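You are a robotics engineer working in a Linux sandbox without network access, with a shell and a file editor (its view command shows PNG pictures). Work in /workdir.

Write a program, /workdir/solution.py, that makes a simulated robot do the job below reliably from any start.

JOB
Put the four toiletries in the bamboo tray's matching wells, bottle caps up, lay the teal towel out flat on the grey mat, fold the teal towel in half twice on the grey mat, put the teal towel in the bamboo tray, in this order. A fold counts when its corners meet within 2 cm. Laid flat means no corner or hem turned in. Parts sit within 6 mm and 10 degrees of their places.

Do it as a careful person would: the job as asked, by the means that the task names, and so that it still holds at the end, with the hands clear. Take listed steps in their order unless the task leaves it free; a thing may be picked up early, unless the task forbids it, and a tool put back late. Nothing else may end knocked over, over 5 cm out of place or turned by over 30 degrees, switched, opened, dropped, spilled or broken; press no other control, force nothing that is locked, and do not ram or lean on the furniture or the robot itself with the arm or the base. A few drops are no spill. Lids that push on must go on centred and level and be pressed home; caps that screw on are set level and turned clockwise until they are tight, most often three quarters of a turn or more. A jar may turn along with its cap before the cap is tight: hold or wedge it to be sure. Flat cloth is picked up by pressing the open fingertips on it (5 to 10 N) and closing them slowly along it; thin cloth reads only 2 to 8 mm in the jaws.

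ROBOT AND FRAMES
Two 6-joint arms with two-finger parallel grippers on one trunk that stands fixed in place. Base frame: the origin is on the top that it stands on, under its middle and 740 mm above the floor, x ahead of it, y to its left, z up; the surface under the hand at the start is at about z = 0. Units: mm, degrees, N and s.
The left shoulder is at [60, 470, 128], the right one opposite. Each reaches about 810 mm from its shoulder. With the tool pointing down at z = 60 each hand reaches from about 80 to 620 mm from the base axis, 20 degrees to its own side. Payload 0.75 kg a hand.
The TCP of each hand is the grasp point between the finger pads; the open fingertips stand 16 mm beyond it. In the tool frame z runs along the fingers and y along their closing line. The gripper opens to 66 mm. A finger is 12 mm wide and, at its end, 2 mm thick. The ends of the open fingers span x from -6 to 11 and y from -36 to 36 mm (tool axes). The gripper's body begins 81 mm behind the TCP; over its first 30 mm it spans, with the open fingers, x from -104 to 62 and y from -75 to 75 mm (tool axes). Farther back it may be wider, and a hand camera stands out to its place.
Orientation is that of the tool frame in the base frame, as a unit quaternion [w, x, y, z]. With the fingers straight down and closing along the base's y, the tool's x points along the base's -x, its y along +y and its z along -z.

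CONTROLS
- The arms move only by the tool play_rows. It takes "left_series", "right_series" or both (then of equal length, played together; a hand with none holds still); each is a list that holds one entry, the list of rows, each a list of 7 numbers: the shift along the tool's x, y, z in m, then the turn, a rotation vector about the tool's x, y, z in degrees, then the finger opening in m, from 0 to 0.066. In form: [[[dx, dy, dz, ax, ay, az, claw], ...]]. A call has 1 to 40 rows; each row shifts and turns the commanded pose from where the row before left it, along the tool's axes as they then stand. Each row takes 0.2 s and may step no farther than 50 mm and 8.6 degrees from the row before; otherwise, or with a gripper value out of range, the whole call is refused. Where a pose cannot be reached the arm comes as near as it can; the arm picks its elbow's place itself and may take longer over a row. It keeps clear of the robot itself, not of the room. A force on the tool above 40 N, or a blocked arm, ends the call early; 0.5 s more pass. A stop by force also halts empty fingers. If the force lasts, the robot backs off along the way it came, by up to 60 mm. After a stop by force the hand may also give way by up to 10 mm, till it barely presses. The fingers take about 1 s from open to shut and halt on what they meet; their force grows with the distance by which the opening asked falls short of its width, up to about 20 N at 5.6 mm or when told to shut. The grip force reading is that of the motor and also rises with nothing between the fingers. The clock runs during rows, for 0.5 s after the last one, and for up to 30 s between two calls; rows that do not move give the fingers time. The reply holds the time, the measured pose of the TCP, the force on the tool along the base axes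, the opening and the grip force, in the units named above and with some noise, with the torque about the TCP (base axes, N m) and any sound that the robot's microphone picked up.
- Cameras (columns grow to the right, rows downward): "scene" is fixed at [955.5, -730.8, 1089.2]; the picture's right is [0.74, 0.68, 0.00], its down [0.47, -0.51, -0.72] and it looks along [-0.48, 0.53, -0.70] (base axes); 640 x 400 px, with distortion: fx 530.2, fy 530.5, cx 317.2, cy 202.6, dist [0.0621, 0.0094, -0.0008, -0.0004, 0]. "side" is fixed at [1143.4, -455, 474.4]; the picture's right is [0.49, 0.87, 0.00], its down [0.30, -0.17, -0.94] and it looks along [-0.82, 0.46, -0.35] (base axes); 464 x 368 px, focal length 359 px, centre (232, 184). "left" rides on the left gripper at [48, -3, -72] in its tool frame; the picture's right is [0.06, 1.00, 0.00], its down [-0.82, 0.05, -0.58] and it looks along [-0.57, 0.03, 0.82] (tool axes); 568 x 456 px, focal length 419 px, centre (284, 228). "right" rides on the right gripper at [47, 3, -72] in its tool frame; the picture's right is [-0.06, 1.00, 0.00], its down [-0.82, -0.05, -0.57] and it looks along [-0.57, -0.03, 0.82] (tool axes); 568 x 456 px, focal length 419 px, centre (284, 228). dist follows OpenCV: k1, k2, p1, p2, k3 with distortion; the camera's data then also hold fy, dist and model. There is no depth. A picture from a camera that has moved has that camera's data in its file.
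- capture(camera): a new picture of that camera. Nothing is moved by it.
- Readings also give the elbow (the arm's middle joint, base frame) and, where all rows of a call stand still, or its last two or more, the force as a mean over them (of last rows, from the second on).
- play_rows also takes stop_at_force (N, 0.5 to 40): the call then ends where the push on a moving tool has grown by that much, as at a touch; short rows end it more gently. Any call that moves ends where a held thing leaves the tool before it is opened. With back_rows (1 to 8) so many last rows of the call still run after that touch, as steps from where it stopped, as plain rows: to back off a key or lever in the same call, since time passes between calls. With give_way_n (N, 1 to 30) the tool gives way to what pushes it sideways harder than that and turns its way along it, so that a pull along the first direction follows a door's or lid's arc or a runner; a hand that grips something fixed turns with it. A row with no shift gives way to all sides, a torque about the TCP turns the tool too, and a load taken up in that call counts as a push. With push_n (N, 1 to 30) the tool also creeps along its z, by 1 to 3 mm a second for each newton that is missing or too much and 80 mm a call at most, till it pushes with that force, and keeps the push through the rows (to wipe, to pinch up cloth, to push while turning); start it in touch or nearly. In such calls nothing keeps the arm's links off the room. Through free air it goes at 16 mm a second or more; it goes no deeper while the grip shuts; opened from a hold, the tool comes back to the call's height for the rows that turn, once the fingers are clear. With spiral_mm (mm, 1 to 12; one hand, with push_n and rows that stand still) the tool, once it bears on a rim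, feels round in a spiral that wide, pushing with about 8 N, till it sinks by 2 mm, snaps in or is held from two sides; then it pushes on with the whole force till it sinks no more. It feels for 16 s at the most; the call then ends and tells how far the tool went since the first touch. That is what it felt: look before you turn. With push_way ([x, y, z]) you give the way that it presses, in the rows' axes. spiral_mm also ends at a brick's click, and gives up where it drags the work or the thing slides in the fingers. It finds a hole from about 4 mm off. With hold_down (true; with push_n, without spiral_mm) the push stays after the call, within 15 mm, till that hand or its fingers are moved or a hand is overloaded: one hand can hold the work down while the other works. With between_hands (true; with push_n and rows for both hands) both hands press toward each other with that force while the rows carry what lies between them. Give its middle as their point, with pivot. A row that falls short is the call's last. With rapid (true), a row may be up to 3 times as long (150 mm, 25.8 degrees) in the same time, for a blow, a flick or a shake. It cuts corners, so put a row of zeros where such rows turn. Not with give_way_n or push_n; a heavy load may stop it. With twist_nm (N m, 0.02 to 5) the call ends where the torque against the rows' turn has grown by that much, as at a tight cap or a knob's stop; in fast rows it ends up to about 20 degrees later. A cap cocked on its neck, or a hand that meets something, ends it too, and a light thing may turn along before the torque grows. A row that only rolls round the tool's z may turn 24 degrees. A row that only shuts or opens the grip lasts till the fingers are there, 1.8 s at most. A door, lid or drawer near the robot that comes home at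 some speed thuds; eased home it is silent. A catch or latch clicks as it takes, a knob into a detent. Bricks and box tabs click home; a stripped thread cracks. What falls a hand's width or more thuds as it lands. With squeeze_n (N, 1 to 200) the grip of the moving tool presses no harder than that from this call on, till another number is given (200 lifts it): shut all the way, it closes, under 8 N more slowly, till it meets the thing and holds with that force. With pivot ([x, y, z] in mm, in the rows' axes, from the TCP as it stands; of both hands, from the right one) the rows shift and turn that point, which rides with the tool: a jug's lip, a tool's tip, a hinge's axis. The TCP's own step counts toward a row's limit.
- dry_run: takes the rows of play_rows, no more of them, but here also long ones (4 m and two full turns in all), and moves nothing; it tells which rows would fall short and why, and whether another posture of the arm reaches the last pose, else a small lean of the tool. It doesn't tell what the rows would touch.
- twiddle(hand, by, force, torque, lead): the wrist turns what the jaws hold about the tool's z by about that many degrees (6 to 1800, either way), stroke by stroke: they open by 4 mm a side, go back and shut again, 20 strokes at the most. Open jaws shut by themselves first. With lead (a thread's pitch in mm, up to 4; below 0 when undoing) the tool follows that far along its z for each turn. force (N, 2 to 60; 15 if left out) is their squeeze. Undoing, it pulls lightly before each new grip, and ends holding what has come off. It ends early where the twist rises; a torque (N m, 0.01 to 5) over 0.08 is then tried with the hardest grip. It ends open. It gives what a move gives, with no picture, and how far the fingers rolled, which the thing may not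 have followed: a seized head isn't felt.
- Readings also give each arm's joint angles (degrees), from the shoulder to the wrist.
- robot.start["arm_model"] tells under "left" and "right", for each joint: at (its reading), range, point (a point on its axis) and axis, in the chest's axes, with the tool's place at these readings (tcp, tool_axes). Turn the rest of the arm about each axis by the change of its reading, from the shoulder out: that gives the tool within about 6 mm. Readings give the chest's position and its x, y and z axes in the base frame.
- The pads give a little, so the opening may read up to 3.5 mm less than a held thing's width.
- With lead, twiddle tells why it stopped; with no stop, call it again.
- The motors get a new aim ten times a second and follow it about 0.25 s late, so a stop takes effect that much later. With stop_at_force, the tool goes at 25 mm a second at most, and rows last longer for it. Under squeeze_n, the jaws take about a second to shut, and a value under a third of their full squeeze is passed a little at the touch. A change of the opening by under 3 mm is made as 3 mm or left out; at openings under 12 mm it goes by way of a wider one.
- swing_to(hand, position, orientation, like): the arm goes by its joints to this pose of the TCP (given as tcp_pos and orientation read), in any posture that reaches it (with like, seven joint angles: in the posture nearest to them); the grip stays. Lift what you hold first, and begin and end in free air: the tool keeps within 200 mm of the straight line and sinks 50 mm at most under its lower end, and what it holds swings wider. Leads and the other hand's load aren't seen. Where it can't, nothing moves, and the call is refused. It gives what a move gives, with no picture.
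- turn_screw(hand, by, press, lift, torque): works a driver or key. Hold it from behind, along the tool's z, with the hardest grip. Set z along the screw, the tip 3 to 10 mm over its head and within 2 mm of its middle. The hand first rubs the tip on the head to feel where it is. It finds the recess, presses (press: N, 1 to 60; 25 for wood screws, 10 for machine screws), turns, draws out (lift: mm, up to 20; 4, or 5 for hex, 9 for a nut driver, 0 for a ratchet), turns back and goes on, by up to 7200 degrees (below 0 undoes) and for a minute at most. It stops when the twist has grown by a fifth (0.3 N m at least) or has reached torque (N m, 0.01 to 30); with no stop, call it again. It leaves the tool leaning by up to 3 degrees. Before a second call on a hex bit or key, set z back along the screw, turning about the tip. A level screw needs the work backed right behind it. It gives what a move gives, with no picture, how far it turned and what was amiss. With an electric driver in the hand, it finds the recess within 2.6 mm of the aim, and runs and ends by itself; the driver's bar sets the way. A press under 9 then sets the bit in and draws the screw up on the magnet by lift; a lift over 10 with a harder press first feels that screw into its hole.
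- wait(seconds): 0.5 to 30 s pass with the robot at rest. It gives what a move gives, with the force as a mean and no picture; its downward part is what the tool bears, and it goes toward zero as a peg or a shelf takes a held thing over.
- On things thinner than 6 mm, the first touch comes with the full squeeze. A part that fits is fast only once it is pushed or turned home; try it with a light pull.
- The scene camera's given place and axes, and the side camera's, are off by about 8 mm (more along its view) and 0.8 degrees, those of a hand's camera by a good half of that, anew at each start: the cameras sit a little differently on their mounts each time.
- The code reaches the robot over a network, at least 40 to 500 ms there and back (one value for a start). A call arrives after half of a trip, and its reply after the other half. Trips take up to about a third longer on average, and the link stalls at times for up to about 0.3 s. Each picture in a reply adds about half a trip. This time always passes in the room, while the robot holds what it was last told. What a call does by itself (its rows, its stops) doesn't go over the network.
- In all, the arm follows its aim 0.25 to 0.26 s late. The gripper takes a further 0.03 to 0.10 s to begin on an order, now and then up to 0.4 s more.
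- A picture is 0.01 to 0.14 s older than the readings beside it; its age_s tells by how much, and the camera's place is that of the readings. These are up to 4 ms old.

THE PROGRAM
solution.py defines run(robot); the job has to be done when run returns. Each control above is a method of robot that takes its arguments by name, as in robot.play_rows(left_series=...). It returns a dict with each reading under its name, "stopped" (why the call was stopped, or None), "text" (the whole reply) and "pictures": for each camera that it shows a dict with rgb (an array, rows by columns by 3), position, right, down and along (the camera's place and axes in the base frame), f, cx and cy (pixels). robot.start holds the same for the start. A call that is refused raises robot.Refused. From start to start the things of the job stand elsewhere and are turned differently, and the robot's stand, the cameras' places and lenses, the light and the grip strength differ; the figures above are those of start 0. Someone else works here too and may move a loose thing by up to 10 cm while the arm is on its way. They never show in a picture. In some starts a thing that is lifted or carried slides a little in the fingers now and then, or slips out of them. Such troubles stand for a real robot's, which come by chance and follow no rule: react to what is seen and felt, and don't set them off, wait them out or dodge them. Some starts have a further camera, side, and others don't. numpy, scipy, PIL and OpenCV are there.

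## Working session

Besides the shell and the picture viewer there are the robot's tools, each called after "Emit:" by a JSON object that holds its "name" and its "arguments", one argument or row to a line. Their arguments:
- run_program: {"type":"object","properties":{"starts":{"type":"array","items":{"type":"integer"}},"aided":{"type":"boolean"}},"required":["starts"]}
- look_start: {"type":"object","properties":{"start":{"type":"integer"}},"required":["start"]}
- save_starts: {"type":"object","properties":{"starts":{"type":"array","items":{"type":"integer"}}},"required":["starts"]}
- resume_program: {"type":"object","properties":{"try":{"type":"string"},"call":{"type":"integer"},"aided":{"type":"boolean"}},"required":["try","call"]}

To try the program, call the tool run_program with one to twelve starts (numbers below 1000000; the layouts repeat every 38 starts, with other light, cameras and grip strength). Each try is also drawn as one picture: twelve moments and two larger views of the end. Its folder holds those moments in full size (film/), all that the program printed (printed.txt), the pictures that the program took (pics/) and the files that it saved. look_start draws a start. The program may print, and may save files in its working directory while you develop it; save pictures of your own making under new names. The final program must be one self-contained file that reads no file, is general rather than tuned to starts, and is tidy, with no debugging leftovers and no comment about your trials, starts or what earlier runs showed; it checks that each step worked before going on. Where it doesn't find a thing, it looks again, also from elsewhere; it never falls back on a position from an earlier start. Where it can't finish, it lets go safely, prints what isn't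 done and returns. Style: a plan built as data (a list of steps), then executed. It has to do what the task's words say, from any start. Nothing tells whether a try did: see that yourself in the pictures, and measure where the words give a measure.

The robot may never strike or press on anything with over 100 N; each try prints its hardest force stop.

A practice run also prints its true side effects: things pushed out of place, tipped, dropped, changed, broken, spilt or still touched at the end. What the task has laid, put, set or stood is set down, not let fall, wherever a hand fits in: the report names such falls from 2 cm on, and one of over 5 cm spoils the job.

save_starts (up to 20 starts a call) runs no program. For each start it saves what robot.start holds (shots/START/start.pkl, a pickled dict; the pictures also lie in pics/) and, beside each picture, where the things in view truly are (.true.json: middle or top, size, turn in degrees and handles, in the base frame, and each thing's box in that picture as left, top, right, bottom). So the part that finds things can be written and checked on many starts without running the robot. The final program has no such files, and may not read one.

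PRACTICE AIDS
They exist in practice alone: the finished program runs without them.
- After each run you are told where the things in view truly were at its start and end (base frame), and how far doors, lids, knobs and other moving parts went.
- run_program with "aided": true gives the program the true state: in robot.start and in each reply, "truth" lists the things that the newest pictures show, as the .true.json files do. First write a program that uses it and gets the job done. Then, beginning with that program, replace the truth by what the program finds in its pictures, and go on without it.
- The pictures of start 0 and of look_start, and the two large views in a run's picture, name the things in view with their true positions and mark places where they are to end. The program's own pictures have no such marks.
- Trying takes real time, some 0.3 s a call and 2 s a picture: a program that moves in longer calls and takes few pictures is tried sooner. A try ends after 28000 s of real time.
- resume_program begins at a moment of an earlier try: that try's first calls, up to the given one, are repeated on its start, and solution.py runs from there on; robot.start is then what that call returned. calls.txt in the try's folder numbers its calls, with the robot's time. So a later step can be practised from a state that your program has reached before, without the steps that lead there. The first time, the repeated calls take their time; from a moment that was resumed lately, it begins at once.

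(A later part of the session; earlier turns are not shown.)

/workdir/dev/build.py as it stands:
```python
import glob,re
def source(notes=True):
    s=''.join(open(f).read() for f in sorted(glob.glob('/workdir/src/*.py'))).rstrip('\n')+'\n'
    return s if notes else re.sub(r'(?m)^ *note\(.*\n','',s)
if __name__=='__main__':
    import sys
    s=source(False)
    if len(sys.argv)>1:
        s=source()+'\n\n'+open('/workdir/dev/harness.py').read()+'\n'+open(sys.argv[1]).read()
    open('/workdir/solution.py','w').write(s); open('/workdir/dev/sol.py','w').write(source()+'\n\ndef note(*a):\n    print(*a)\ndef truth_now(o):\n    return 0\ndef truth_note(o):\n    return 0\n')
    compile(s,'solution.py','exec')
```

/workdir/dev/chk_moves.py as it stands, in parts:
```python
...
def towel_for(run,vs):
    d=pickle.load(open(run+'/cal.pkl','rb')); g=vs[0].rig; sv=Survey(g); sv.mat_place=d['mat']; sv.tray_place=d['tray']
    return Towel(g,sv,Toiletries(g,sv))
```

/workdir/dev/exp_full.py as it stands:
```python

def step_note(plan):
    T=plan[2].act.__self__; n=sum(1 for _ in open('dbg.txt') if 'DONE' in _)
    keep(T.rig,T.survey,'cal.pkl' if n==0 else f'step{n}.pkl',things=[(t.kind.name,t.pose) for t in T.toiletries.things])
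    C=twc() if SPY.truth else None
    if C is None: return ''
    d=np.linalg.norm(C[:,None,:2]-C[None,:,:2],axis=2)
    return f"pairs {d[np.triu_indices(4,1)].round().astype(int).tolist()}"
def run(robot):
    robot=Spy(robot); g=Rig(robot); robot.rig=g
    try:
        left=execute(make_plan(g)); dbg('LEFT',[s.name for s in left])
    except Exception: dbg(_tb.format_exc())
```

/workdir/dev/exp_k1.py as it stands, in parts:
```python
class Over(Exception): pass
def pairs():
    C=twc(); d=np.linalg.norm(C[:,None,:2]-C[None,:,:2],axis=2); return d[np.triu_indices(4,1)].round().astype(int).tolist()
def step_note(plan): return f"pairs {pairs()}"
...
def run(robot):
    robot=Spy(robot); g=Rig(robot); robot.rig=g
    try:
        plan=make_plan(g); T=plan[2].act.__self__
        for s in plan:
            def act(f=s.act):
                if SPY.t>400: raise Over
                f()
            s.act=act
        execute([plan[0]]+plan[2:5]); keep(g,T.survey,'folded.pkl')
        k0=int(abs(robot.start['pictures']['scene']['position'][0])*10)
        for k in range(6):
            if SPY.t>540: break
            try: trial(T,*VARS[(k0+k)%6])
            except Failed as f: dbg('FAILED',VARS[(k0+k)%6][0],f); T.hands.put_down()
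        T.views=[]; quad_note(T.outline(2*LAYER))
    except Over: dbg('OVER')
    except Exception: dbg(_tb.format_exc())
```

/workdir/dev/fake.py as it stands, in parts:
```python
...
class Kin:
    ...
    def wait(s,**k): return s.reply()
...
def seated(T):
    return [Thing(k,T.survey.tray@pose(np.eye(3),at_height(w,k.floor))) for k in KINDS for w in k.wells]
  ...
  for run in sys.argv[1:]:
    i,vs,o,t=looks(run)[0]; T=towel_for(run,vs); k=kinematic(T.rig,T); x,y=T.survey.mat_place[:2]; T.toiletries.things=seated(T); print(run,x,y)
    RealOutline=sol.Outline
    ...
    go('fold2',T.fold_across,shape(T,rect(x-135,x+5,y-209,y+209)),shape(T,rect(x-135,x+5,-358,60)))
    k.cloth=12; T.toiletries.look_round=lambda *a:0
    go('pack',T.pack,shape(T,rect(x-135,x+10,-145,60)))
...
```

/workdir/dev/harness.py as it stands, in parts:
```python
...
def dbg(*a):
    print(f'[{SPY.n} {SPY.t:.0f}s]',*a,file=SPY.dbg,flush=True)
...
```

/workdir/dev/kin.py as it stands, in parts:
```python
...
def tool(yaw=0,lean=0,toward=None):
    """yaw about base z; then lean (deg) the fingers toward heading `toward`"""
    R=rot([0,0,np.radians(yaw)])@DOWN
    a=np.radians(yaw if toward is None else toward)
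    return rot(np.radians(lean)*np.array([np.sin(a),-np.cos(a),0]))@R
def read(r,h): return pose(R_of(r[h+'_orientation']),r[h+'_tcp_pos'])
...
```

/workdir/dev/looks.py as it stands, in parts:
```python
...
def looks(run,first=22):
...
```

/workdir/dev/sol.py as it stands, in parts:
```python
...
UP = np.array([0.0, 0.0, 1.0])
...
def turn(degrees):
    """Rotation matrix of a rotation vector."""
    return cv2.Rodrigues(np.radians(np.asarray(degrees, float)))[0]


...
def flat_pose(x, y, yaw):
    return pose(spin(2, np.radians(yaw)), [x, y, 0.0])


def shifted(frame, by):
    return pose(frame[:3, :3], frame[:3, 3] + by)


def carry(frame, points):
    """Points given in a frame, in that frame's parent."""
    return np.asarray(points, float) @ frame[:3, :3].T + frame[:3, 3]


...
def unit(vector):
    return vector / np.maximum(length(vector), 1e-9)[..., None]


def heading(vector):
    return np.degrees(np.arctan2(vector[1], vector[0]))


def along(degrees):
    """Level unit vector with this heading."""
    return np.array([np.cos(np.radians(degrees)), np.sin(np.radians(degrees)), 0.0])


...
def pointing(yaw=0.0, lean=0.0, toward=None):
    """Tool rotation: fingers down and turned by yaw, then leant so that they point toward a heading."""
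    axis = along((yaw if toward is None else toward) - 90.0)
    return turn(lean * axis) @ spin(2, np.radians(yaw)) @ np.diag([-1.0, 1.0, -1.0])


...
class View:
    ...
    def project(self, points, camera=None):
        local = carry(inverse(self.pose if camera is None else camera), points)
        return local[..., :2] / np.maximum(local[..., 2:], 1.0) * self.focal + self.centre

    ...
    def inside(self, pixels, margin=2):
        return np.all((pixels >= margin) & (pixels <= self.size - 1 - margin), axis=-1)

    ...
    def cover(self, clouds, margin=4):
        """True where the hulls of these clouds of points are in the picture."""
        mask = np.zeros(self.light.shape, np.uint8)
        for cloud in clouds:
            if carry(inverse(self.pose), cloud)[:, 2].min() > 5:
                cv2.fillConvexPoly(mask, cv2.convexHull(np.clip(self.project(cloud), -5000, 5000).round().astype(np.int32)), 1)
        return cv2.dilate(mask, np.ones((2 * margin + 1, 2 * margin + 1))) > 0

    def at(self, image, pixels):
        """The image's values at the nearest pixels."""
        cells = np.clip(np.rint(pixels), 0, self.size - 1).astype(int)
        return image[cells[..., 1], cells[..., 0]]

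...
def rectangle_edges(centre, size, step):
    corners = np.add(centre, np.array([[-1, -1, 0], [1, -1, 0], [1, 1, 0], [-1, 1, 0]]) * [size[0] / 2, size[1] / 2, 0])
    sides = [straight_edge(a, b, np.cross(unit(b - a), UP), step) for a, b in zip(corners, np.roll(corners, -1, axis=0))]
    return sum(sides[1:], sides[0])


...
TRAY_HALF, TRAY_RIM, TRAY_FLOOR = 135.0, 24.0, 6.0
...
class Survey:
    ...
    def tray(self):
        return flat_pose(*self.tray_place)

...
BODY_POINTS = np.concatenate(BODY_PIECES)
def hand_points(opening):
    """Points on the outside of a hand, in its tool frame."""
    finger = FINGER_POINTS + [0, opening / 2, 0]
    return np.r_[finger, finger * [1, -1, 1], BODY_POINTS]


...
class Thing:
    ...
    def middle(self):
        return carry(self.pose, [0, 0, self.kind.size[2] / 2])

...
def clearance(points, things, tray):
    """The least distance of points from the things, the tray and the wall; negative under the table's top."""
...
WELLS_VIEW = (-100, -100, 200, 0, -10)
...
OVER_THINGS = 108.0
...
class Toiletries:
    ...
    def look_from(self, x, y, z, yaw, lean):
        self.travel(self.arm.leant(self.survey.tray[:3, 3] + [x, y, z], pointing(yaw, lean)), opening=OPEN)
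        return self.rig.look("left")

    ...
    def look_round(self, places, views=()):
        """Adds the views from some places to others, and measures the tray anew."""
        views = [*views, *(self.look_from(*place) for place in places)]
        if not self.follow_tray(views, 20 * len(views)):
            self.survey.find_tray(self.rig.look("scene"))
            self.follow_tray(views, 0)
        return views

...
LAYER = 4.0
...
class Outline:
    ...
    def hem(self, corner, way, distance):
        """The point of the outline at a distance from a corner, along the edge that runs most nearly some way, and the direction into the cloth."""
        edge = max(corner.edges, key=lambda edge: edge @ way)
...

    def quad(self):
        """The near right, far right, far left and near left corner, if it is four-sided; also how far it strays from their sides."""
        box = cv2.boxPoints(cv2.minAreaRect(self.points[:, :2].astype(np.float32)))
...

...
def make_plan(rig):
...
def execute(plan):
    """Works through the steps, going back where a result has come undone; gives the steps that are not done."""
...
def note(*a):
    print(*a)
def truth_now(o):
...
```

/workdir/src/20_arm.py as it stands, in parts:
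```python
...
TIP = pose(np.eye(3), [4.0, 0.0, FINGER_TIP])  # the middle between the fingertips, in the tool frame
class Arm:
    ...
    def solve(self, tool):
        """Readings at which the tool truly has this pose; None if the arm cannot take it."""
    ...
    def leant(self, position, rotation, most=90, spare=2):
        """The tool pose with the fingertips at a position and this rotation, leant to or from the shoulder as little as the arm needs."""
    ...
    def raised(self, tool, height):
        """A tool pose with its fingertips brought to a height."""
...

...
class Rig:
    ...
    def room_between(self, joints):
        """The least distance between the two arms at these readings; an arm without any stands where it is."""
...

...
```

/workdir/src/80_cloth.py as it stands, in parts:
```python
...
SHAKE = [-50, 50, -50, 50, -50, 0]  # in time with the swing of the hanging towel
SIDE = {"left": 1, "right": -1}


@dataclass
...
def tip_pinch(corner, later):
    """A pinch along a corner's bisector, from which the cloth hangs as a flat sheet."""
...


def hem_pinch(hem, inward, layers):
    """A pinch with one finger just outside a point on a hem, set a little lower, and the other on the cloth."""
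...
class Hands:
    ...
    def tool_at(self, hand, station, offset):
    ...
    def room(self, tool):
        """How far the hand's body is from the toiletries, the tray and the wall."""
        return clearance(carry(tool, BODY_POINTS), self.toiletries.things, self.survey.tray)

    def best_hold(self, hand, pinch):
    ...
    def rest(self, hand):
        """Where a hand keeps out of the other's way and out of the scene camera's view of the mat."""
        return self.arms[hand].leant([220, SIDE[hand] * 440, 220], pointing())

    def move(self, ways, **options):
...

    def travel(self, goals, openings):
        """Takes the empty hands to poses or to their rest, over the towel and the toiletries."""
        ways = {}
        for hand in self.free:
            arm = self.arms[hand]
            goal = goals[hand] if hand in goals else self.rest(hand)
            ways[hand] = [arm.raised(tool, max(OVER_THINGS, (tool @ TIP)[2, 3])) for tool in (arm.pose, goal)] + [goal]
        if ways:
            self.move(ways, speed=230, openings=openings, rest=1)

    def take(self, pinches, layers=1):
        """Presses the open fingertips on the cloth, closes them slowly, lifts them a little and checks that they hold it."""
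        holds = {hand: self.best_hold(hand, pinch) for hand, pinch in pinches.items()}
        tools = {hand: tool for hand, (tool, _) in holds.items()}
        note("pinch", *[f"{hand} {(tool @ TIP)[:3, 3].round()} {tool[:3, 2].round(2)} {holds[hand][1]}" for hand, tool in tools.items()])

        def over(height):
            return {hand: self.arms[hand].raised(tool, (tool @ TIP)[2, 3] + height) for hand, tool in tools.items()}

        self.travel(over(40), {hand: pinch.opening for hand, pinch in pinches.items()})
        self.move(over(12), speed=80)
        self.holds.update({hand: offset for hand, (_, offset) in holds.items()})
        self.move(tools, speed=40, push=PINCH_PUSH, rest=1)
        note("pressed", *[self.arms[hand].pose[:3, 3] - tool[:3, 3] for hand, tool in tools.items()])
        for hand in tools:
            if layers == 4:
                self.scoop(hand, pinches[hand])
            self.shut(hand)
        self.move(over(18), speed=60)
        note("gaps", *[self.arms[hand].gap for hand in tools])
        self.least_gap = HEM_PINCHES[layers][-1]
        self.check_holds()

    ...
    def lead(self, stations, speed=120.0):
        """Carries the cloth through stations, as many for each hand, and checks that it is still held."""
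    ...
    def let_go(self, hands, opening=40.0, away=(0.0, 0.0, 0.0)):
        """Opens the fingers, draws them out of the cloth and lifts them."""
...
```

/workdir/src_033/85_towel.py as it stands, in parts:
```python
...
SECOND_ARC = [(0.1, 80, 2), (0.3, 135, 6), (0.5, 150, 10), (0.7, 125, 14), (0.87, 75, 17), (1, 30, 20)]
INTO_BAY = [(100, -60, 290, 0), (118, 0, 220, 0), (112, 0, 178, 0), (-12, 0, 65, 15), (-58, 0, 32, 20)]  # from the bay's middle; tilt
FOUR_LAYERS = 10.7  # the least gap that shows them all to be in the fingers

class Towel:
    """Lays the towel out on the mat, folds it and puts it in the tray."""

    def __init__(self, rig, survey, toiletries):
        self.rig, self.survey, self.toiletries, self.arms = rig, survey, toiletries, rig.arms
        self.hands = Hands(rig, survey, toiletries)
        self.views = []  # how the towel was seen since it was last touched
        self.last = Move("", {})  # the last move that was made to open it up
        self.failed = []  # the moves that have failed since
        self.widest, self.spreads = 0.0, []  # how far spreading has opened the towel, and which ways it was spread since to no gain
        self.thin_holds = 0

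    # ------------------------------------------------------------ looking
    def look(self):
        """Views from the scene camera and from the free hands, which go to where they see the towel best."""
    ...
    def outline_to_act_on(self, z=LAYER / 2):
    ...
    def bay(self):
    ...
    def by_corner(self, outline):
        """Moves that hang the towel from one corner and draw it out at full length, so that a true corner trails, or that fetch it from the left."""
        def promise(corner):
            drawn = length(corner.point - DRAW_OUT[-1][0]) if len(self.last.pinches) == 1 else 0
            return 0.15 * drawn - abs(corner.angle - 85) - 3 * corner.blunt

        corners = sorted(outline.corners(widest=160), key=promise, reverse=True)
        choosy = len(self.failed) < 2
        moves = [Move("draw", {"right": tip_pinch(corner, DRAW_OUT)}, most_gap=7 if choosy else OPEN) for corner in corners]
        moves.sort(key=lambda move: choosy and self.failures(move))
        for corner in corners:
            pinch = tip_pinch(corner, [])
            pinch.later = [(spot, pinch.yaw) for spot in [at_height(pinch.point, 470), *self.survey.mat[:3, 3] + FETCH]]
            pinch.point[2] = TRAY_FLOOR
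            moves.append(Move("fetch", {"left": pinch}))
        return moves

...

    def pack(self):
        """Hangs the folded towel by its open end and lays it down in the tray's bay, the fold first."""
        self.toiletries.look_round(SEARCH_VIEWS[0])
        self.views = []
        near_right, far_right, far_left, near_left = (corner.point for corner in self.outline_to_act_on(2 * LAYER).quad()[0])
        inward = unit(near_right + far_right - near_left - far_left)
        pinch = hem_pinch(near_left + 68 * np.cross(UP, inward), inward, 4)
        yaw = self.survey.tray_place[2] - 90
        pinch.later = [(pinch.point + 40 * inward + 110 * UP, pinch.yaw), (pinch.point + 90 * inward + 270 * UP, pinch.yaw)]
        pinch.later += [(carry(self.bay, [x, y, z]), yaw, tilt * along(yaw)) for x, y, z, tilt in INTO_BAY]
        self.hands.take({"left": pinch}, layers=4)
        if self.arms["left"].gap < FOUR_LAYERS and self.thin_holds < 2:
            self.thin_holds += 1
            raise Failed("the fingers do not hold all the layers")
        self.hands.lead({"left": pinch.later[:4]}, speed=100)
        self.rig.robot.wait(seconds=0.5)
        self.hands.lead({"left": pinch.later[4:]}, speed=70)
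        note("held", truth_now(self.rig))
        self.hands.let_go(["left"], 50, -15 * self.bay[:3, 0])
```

```bash
cd /workdir && python3 - <<'E'
p='src/80_cloth.py'; s=open(p).read()
a=s.index('    def travel(self, goals, openings):'); b=s.index('    def take(self, pinches')
s=s[:a]+'''    def travel(self, goals, openings):
        """Takes the empty hands to poses or to their rest, over the towel and the toiletries, and wide of each other while they turn."""
        goals = {hand: goals[hand] if hand in goals else self.rest(hand) for hand in self.free}
        rooms = [self.rig.room_between(joints) for joints in ({}, {hand: self.arms[hand].solve(goal) for hand, goal in goals.items()})]
        ways = {}
        for hand, goal in goals.items():
            arm = self.arms[hand]
            wide = [shifted(tool, [0, SIDE[hand] * max(0, 140 - room) / 2, 0]) for tool, room in zip((arm.pose, goal), rooms)]
            ways[hand] = [arm.raised(tool, max(OVER_THINGS, (tool @ TIP)[2, 3])) for tool in (arm.pose, *wide, goal)] + [goal]
        if ways:
            self.move(ways, speed=230, openings=openings, rest=1)

'''+s[b:]
s=s.replace('''        return self.arms[hand].leant([220, SIDE[hand] * 440, 220], pointing())
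''','''        return self.arms[hand].leant(REST[hand], pointing())
''')
s=s.replace('''SIDE = {"left": 1, "right": -1}
''','''SIDE = {"left": 1, "right": -1}
REST = {"left": [290, 440, 220], "right": [220, -440, 220]}
''')
open(p,'w').write(s)

p='src/85_towel.py'; s=open(p).read()
a=s.index('INTO_BAY ='); b=s.index('class Towel:')
s=s[:a]+'''# The folded towel's frame lies in its middle, with x toward the second fold. It is carried near the corner where all four meet,
# and hangs along the line from there through its middle. Each station: the way along that line, the height, the tilt and the share of the line's slant.
CARRIED_AT = np.array([-76.0, -42.0, 0.0])
HANG_UP = [(53, 110, 0, 0.5), (127, 271, 0, 1), (127, 320, 0, 1)]
LAY_DOWN = [(226, 320, 0, 1), (226, 247, 0, 1), (220, 211, 0, 1), (45, 84, 25, 0.4), (14, 58, 35, 0.1), (12, 30, 40, 0)]
BAY_VIEW = (-20, -60, 240, 60, -20)


'''+s[b:]
s=s.replace('''        self.thin_holds = 0
''','')
a=s.index('    def pack(self):')
s=s[:a]+'''    def hung(self, frame, way):
        """Stations for the folded towel whose frame is this when it lies flat."""
        yaw, line = heading(frame[:3, 0]) - 90, unit(-CARRIED_AT)
        return [(carry(frame, CARRIED_AT + ahead * line + z * UP), yaw, share * heading(line) * frame[:3, 0], tilt * along(yaw)) for ahead, z, tilt, share in way]

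    def pack(self):
        """Hangs the folded towel by its open end and lays it down in the tray's bay, the fold first."""
        self.toiletries.look_round([WELLS_VIEW, BAY_VIEW])
        self.views = []
        outline = self.outline_to_act_on(2 * LAYER)
        near_right, far_right, far_left, near_left = outline.quad()[0]
        inward = unit(near_right.point + far_right.point - near_left.point - far_left.point)
        pinch = hem_pinch(outline.hem(near_left, far_left.point - near_left.point, 28)[0], inward, 4)
        frame = flat_pose(*near_left.point[:2], heading(inward)) @ flat_pose(102, 70, 0)
        pinch.later = self.hung(frame, HANG_UP) + self.hung(self.bay, LAY_DOWN)
        self.hands.take({"left": pinch}, layers=4)
        self.hands.lead({"left": pinch.later[:5]}, speed=100)
        self.rig.robot.wait(seconds=0.5)
        note("hanging", truth_now(self.rig))
        self.hands.lead({"left": pinch.later[5:]}, speed=70)
        note("held", truth_now(self.rig))
        self.hands.let_go(["left"], 50, -15 * self.bay[:3, 0])
        self.views = self.look() + [self.toiletries.look_from(*BAY_VIEW)]
'''
s=s.replace('''            pinch = tip_pinch(corner, [])
''','''            pinch = tip_pinch(corner, [])
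''')
s=s.replace('''            pinch.point[2] = TRAY_FLOOR
''','''            pinch.point[2] = TRAY_FLOOR + 2 * LAYER
''')
open(p,'w').write(s)
E
python3 dev/build.py dev/exp_full.py
cat > /tmp/t2.py <<'E'
import sys; sys.path.insert(0,'/workdir/dev')
from fake import *
res={}
for run in ['029_start24','029_start28','029_start2']:
    run='/workdir/runs/'+run
    i,vs,o,t=looks(run)[0]; T=towel_for(run,vs); g=T.rig; T.toiletries.things=seated(T); a=g.arms['left']; a.wall=T.survey.tray_place[1]+285
    v=[v for v in vs if v.camera=='left'][0]; F=v.fingers
    pts=carry(T.bay,rectangle_edges([0,0,14],(240,176),8).points)
    print(run,T.survey.tray_place)
    for place in itertools.product((-100,-60,-20,20,60),(-100,-60,-20,30,80),(240,280),(-90,-45,0,45,90),(0,-15,-30)):
        x,y,z,yaw,lean=place
        try: tool=a.leant(T.survey.tray[:3,3]+[x,y,z],pointing(yaw,lean),most=4)
        except Failed: res.setdefault(place,[]).append(0); continue
        v.joints=a.solve(tool); px=v.project(pts)
        hid=F|v.cover([carry(t.pose,t.outline()) for t in T.toiletries.things])
        res.setdefault(place,[]).append(np.mean(v.inside(px,8)&~v.at(hid,px)))
for p,r in sorted(res.items(),key=lambda kv:-min(kv[1]))[:25]: print(p,np.round(r,2))
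E
python3 /tmp/t2.py
```

```text
/workdir/runs/029_start24 [391.06 309.75  -0.31]
/workdir/runs/029_start28 [336.62 411.2    0.11]
/workdir/runs/029_start2 [333.23 362.05  -0.18]
(-100, 30, 280, 0, -15) [1. 1. 1.]
(-60, 30, 280, 0, -15) [1.   1.   0.98]
(-100, 30, 240, 0, -15) [1.   0.97 1.  ]
(20, -100, 280, 90, -30) [0.97 1.   0.97]
(-60, 30, 240, 0, -30) [0.98 0.94 1.  ]
(-20, 30, 240, 0, -30) [1.   0.94 1.  ]
(-100, -100, 280, 45, -15) [0.93 1.   0.93]
(20, -100, 280, 90, 0) [0.96 1.   0.9 ]
(-100, -100, 240, 45, -15) [0.89 0.98 0.89]
(-100, -20, 280, 0, -15) [0.91 0.97 0.89]
(-60, -20, 280, 0, -15) [0.92 0.97 0.89]
(-100, -60, 280, 45, -15) [0.88 0.88 1.  ]
(-60, -20, 280, 45, -30) [0.88 0.88 1.  ]
(-20, 80, 280, -90, -15) [0.9  0.88 0.88]
(20, -100, 280, 90, -15) [0.88 0.89 0.89]
(20, -60, 280, 90, -30) [0.88 0.93 0.9 ]
(-100, -20, 240, 0, -15) [0.88 0.92 0.88]
(-60, -60, 280, 45, -30) [0.88 0.96 0.88]
(-60, 30, 240, 0, -15) [1.   0.91 0.88]
(20, -60, 280, 90, -15) [0.89 0.88 0.88]
(20, -20, 280, 90, -15) [0.89 0.88 0.88]
(-100, -100, 280, 45, 0) [0.87 0.88 0.88]
(-60, -100, 280, 45, 0) [0.93 0.89 0.86]
(-60, -20, 240, 0, -30) [0.88 0.9  0.86]
(-20, -100, 280, 90, 0) [0.88 0.86 0.91]
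```

```bash
cd /workdir && sed -i 's/^BAY_VIEW = .*/BAY_VIEW = (-70, 30, 280, 0, -15)/' src/85_towel.py && python3 - <<'E'
p='/workdir/dev/fake.py'; s=open(p).read()
s=s.replace("T.toiletries.things=seated(T); print","T.toiletries.things=seated(T); T.rig.arms['left'].wall=T.survey.tray_place[1]+285; print")
s=s.replace("T.toiletries.look_round=lambda *a:0","T.toiletries.look_round=lambda *a:0; T.look=lambda:[]")
open(p,'w').write(s)
p='/workdir/dev/exp_full.py'; s=open(p).read()
s=s.replace('''        left=execute(make_plan(g)); dbg('LEFT',[s.name for s in left])
''','''        plan=make_plan(g)
        for s in plan:
            def act(f=s.act):
                if SPY.t>CAP: raise Over
                f()
            act.__self__=s.act.__self__; s.act=act
        left=execute(plan); dbg('LEFT',[s.name for s in left])
    except Over: dbg('OVER')
''')
s='class Over(Exception): pass\nCAP=850\n'+s
open(p,'w').write(s)
E
python3 dev/build.py dev/exp_full.py; python3 dev/fake.py runs/029_start24 runs/029_start28 runs/029_start2
```

```text
runs/029_start24 436.1730632310462 -80.86739616465657
      MOVE draw
      pinch right [ 499. -341.    0.] [ 0.  0. -1.] 0
  ok draw 1.1 room 153
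      MOVE diagonal
      pinch left [296.  23.   0.] [ 0.  0. -1.] 180 right [ 394. -402.    0.] [ 0.  0. -1.] 180
  ok diag 1.2 room 50
      MOVE spread 1 [27, 38]
      pinch left [414. -67.   1.] [-0.02 -0.41 -0.91] 180 right [ 398. -429.    0.] [ 0.  0. -1.] 0
  ok spread 1.1 room 31
      MOVE spread -1 [27, 27]
      pinch left [215. 105.   1.] [ 0.  0. -1.] 0 right [ 215. -267.    1.] [ 0.  0. -1.] 180
  ok spread2 0.6 room 18
      pinch left [554. 108.   1.] [-0.   -0.31 -0.95] 180 right [ 554. -270.    1.] [ 0.  0. -1.] 0
  ok fold1 0.3 room 10
      pinch right [ 369. -273.    2.] [-0.    0.12 -0.99] 0
  ok fold2 0.2 room 93
      pinch left [329.  38.   7.] [-0.   -0.24 -0.97] 0
  ok pack 0.4 room 20
  ok strip left 0.1 room 145
  ok strip right 0.1 room 227
      MOVE fetch
      pinch left [360. 273.  14.] [ 0.  0. -1.] 0
  ok fetch 1.8 room -8
runs/029_start28 384.7981037809015 20.928830039504486
      MOVE draw
      pinch right [ 442. -326.    0.] [ 0.  0. -1.] 0
  ok draw 1.1 room 143
      MOVE diagonal
      pinch left [296.  23.   0.] [ 0.  0. -1.] 180 right [ 394. -402.    0.] [ 0.  0. -1.] 180
  ok diag 1.3 room 60
      MOVE spread 1 [27, 38]
      pinch left [414. -67.   1.] [-0.02 -0.41 -0.91] 180 right [ 398. -429.    0.] [ 0.  0. -1.] 180
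  ok spread 1.0 room 59
      MOVE spread -1 [27, 27]
      pinch left [215. 207.   1.] [ 0.  0. -1.] 0 right [ 215. -165.    1.] [ 0.  0. -1.] 180
  ok spread2 0.5 room 17
      pinch left [503. 210.   1.] [ 0.  0. -1.] 180 right [ 503. -168.    1.] [ 0.  0. -1.] 0
  ok fold1 0.3 room 9
      pinch right [ 318. -171.    2.] [-0.    0.12 -0.99] 0
  ok fold2 0.2 room 165
      pinch left [278.  38.   7.] [-0.   -0.24 -0.97] 0
  ok pack 0.4 room 16
  ok strip left 0.1 room 142
  ok strip right 0.1 room 158
      MOVE fetch
      pinch left [309. 375.  14.] [ 0.  0. -1.] 0
  ok fetch 1.7 room -8
runs/029_start2 379.46145554641174 -28.32623154776473
      MOVE draw
      pinch right [ 355. -238.    0.] [ 0.47  0.18 -0.87] 0
  ok draw 1.0 room 147
      MOVE diagonal
      pinch left [296.  23.   0.] [ 0.  0. -1.] 180 right [ 394. -402.    0.] [ 0.  0. -1.] 180
  ok diag 1.3 room 62
      MOVE spread 1 [27, 38]
      pinch left [414. -67.   1.] [-0.02 -0.41 -0.91] 180 right [ 398. -429.    0.] [ 0.  0. -1.] 180
  ok spread 1.1 room 57
      MOVE spread -1 [27, 27]
      pinch left [215. 158.   1.] [ 0.  0. -1.] 0 right [ 215. -214.    1.] [ 0.  0. -1.] 180
  ok spread2 0.6 room 17
      pinch left [497. 161.   1.] [ 0.  0. -1.] 180 right [ 497. -217.    1.] [ 0.  0. -1.] 0
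  ok fold1 0.3 room 9
      pinch right [ 312. -220.    2.] [-0.    0.12 -0.99] 0
  ok fold2 0.3 room 134
      pinch left [273.  38.   7.] [ 0.   -0.24 -0.97] 0
  ok pack 0.4 room 20
  ok strip left 0.1 room 146
  ok strip right 0.1 room 188
      MOVE fetch
      pinch left [304. 326.  14.] [ 0.  0. -1.] 0
  ok fetch 1.7 room -8
```

```bash
cd /workdir && python3 - <<'E'
p='src/80_cloth.py'; s=open(p).read()
s=s.replace('''        """How far the hand's body is from the toiletries, the tray and the wall."""
        return clearance(carry(tool, BODY_POINTS), self.toiletries.things, self.survey.tray)
''','''        """How far the hand, but for its fingertips, is from the toiletries, the tray and the wall."""
        points = hand_points(50)
        return clearance(carry(tool, points[points[:, 2] < -35]), self.toiletries.things, self.survey.tray)
''')
open(p,'w').write(s)
E
python3 dev/build.py dev/exp_full.py; python3 dev/fake.py runs/029_start24 runs/029_start28 runs/029_start2 | grep -v "MOVE\|pinch" | tr '\n' ';'
cat > /tmp/t3.py <<'E'
import sys; sys.path.insert(0,'/workdir/dev')
from fake import *
for run in ['029_start24','029_start28','029_start2']:
    run='/workdir/runs/'+run
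    i,vs,o,t=looks(run)[0]; T=towel_for(run,vs); g=T.rig; T.toiletries.things=seated(T); a=g.arms['left']; a.wall=T.survey.tray_place[1]+285
    for off in (0,180):
      out=[]
      for st in T.hung(T.bay,LAY_DOWN):
        try: tool=T.hands.tool_at('left',st,off); out.append((round(T.hands.room(tool)),np.degrees(a.solve(tool))[3:].round().tolist(),tool[:3,2].round(2).tolist()))
        except Failed: out.append(None)
      print(off,out)
E
python3 /tmp/t3.py
```

```text
runs/029_start24 436.1730632310462 -80.86739616465657;  ok draw 1.3 room 153;  ok diag 1.6 room 50;  ok spread 1.3 room 31;  ok spread2 0.6 room 18;  ok fold1 0.3 room 10;  ok fold2 0.3 room 93;  ok pack 0.4 room 20;  ok strip left 0.1 room 145;  ok strip right 0.1 room 227;  ok fetch 1.9 room 15;runs/029_start28 384.7981037809015 20.928830039504486;  ok draw 1.3 room 143;  ok diag 1.6 room 60;  ok spread 1.3 room 59;  ok spread2 0.6 room 17;  ok fold1 0.3 room 9;  ok fold2 0.3 room 165;  ok pack 0.4 room 16;  ok strip left 0.1 room 142;  ok strip right 0.1 room 158;  ok fetch 1.8 room 15;runs/029_start2 379.46145554641174 -28.32623154776473;  ok draw 1.2 room 147;  ok diag 1.6 room 62;  ok spread 1.3 room 57;  ok spread2 0.7 room 17;  ok fold1 0.3 room 9;  ok fold2 0.3 room 134;  ok pack 0.4 room 20;  ok strip left 0.1 room 146;  ok strip right 0.1 room 188;  ok fetch 1.8 room 16;0 [(158, [-36.0, 117.0, -80.0], [0.15, 0.46, -0.87]), (160, [-33.0, 113.0, -77.0], [0.0, 0.48, -0.88]), (163, [-31.0, 106.0, -73.0], [0.0, 0.48, -0.88]), (40, [-37.0, 54.0, -26.0], [0.42, 0.19, -0.89]), (30, [-55.0, 40.0, 0.0], [0.57, 0.04, -0.82]), (18, [-77.0, 35.0, 26.0], [0.64, -0.0, -0.77])]
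180 [(136, [-36.0, 117.0, 100.0], [0.15, 0.46, -0.87]), (139, [-33.0, 113.0, 102.0], [0.0, 0.48, -0.88]), (142, [-32.0, 106.0, 107.0], [0.0, 0.48, -0.88]), (44, [-37.0, 54.0, 153.0], [0.42, 0.19, -0.89]), (19, [-42.0, 45.0, 164.0], [0.47, 0.11, -0.87]), (12, [-78.0, 34.0, -154.0], [0.64, -0.0, -0.77])]
0 [(159, [-30.0, 110.0, -91.0], [-0.0, 0.48, -0.88]), (159, [-28.0, 96.0, -83.0], [-0.0, 0.48, -0.88]), (162, [-28.0, 90.0, -79.0], [-0.0, 0.48, -0.88]), (40, [-30.0, 48.0, -39.0], [0.42, 0.2, -0.89]), (31, [-23.0, 45.0, -43.0], [0.34, 0.12, -0.93]), (21, [-42.0, 29.0, -19.0], [0.51, 0.04, -0.86])]
180 [(139, [-30.0, 110.0, 88.0], [-0.0, 0.48, -0.88]), (139, [-28.0, 96.0, 96.0], [-0.0, 0.48, -0.88]), (142, [-28.0, 90.0, 100.0], [-0.0, 0.48, -0.88]), (45, [-28.0, 49.0, 136.0], [0.39, 0.2, -0.9]), (24, [-20.0, 46.0, 132.0], [0.31, 0.13, -0.94]), (8, [-33.0, 31.0, 148.0], [0.45, 0.06, -0.89])]
0 [(160, [-27.0, 115.0, -85.0], [0.0, 0.48, -0.88]), (160, [-25.0, 101.0, -76.0], [0.0, 0.48, -0.88]), (162, [-24.0, 95.0, -72.0], [0.0, 0.48, -0.88]), (40, [-29.0, 52.0, -26.0], [0.42, 0.19, -0.89]), (30, [-44.0, 41.0, 0.0], [0.57, 0.05, -0.82]), (18, [-65.0, 35.0, 27.0], [0.64, -0.0, -0.77])]
180 [(139, [-27.0, 115.0, 94.0], [0.0, 0.48, -0.88]), (139, [-25.0, 101.0, 103.0], [0.0, 0.48, -0.88]), (142, [-24.0, 95.0, 107.0], [0.0, 0.48, -0.88]), (44, [-29.0, 52.0, 152.0], [0.42, 0.19, -0.89]), (20, [-35.0, 43.0, 167.0], [0.5, 0.09, -0.86]), (12, [-65.0, 34.0, -155.0], [0.64, -0.0, -0.77])]
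```

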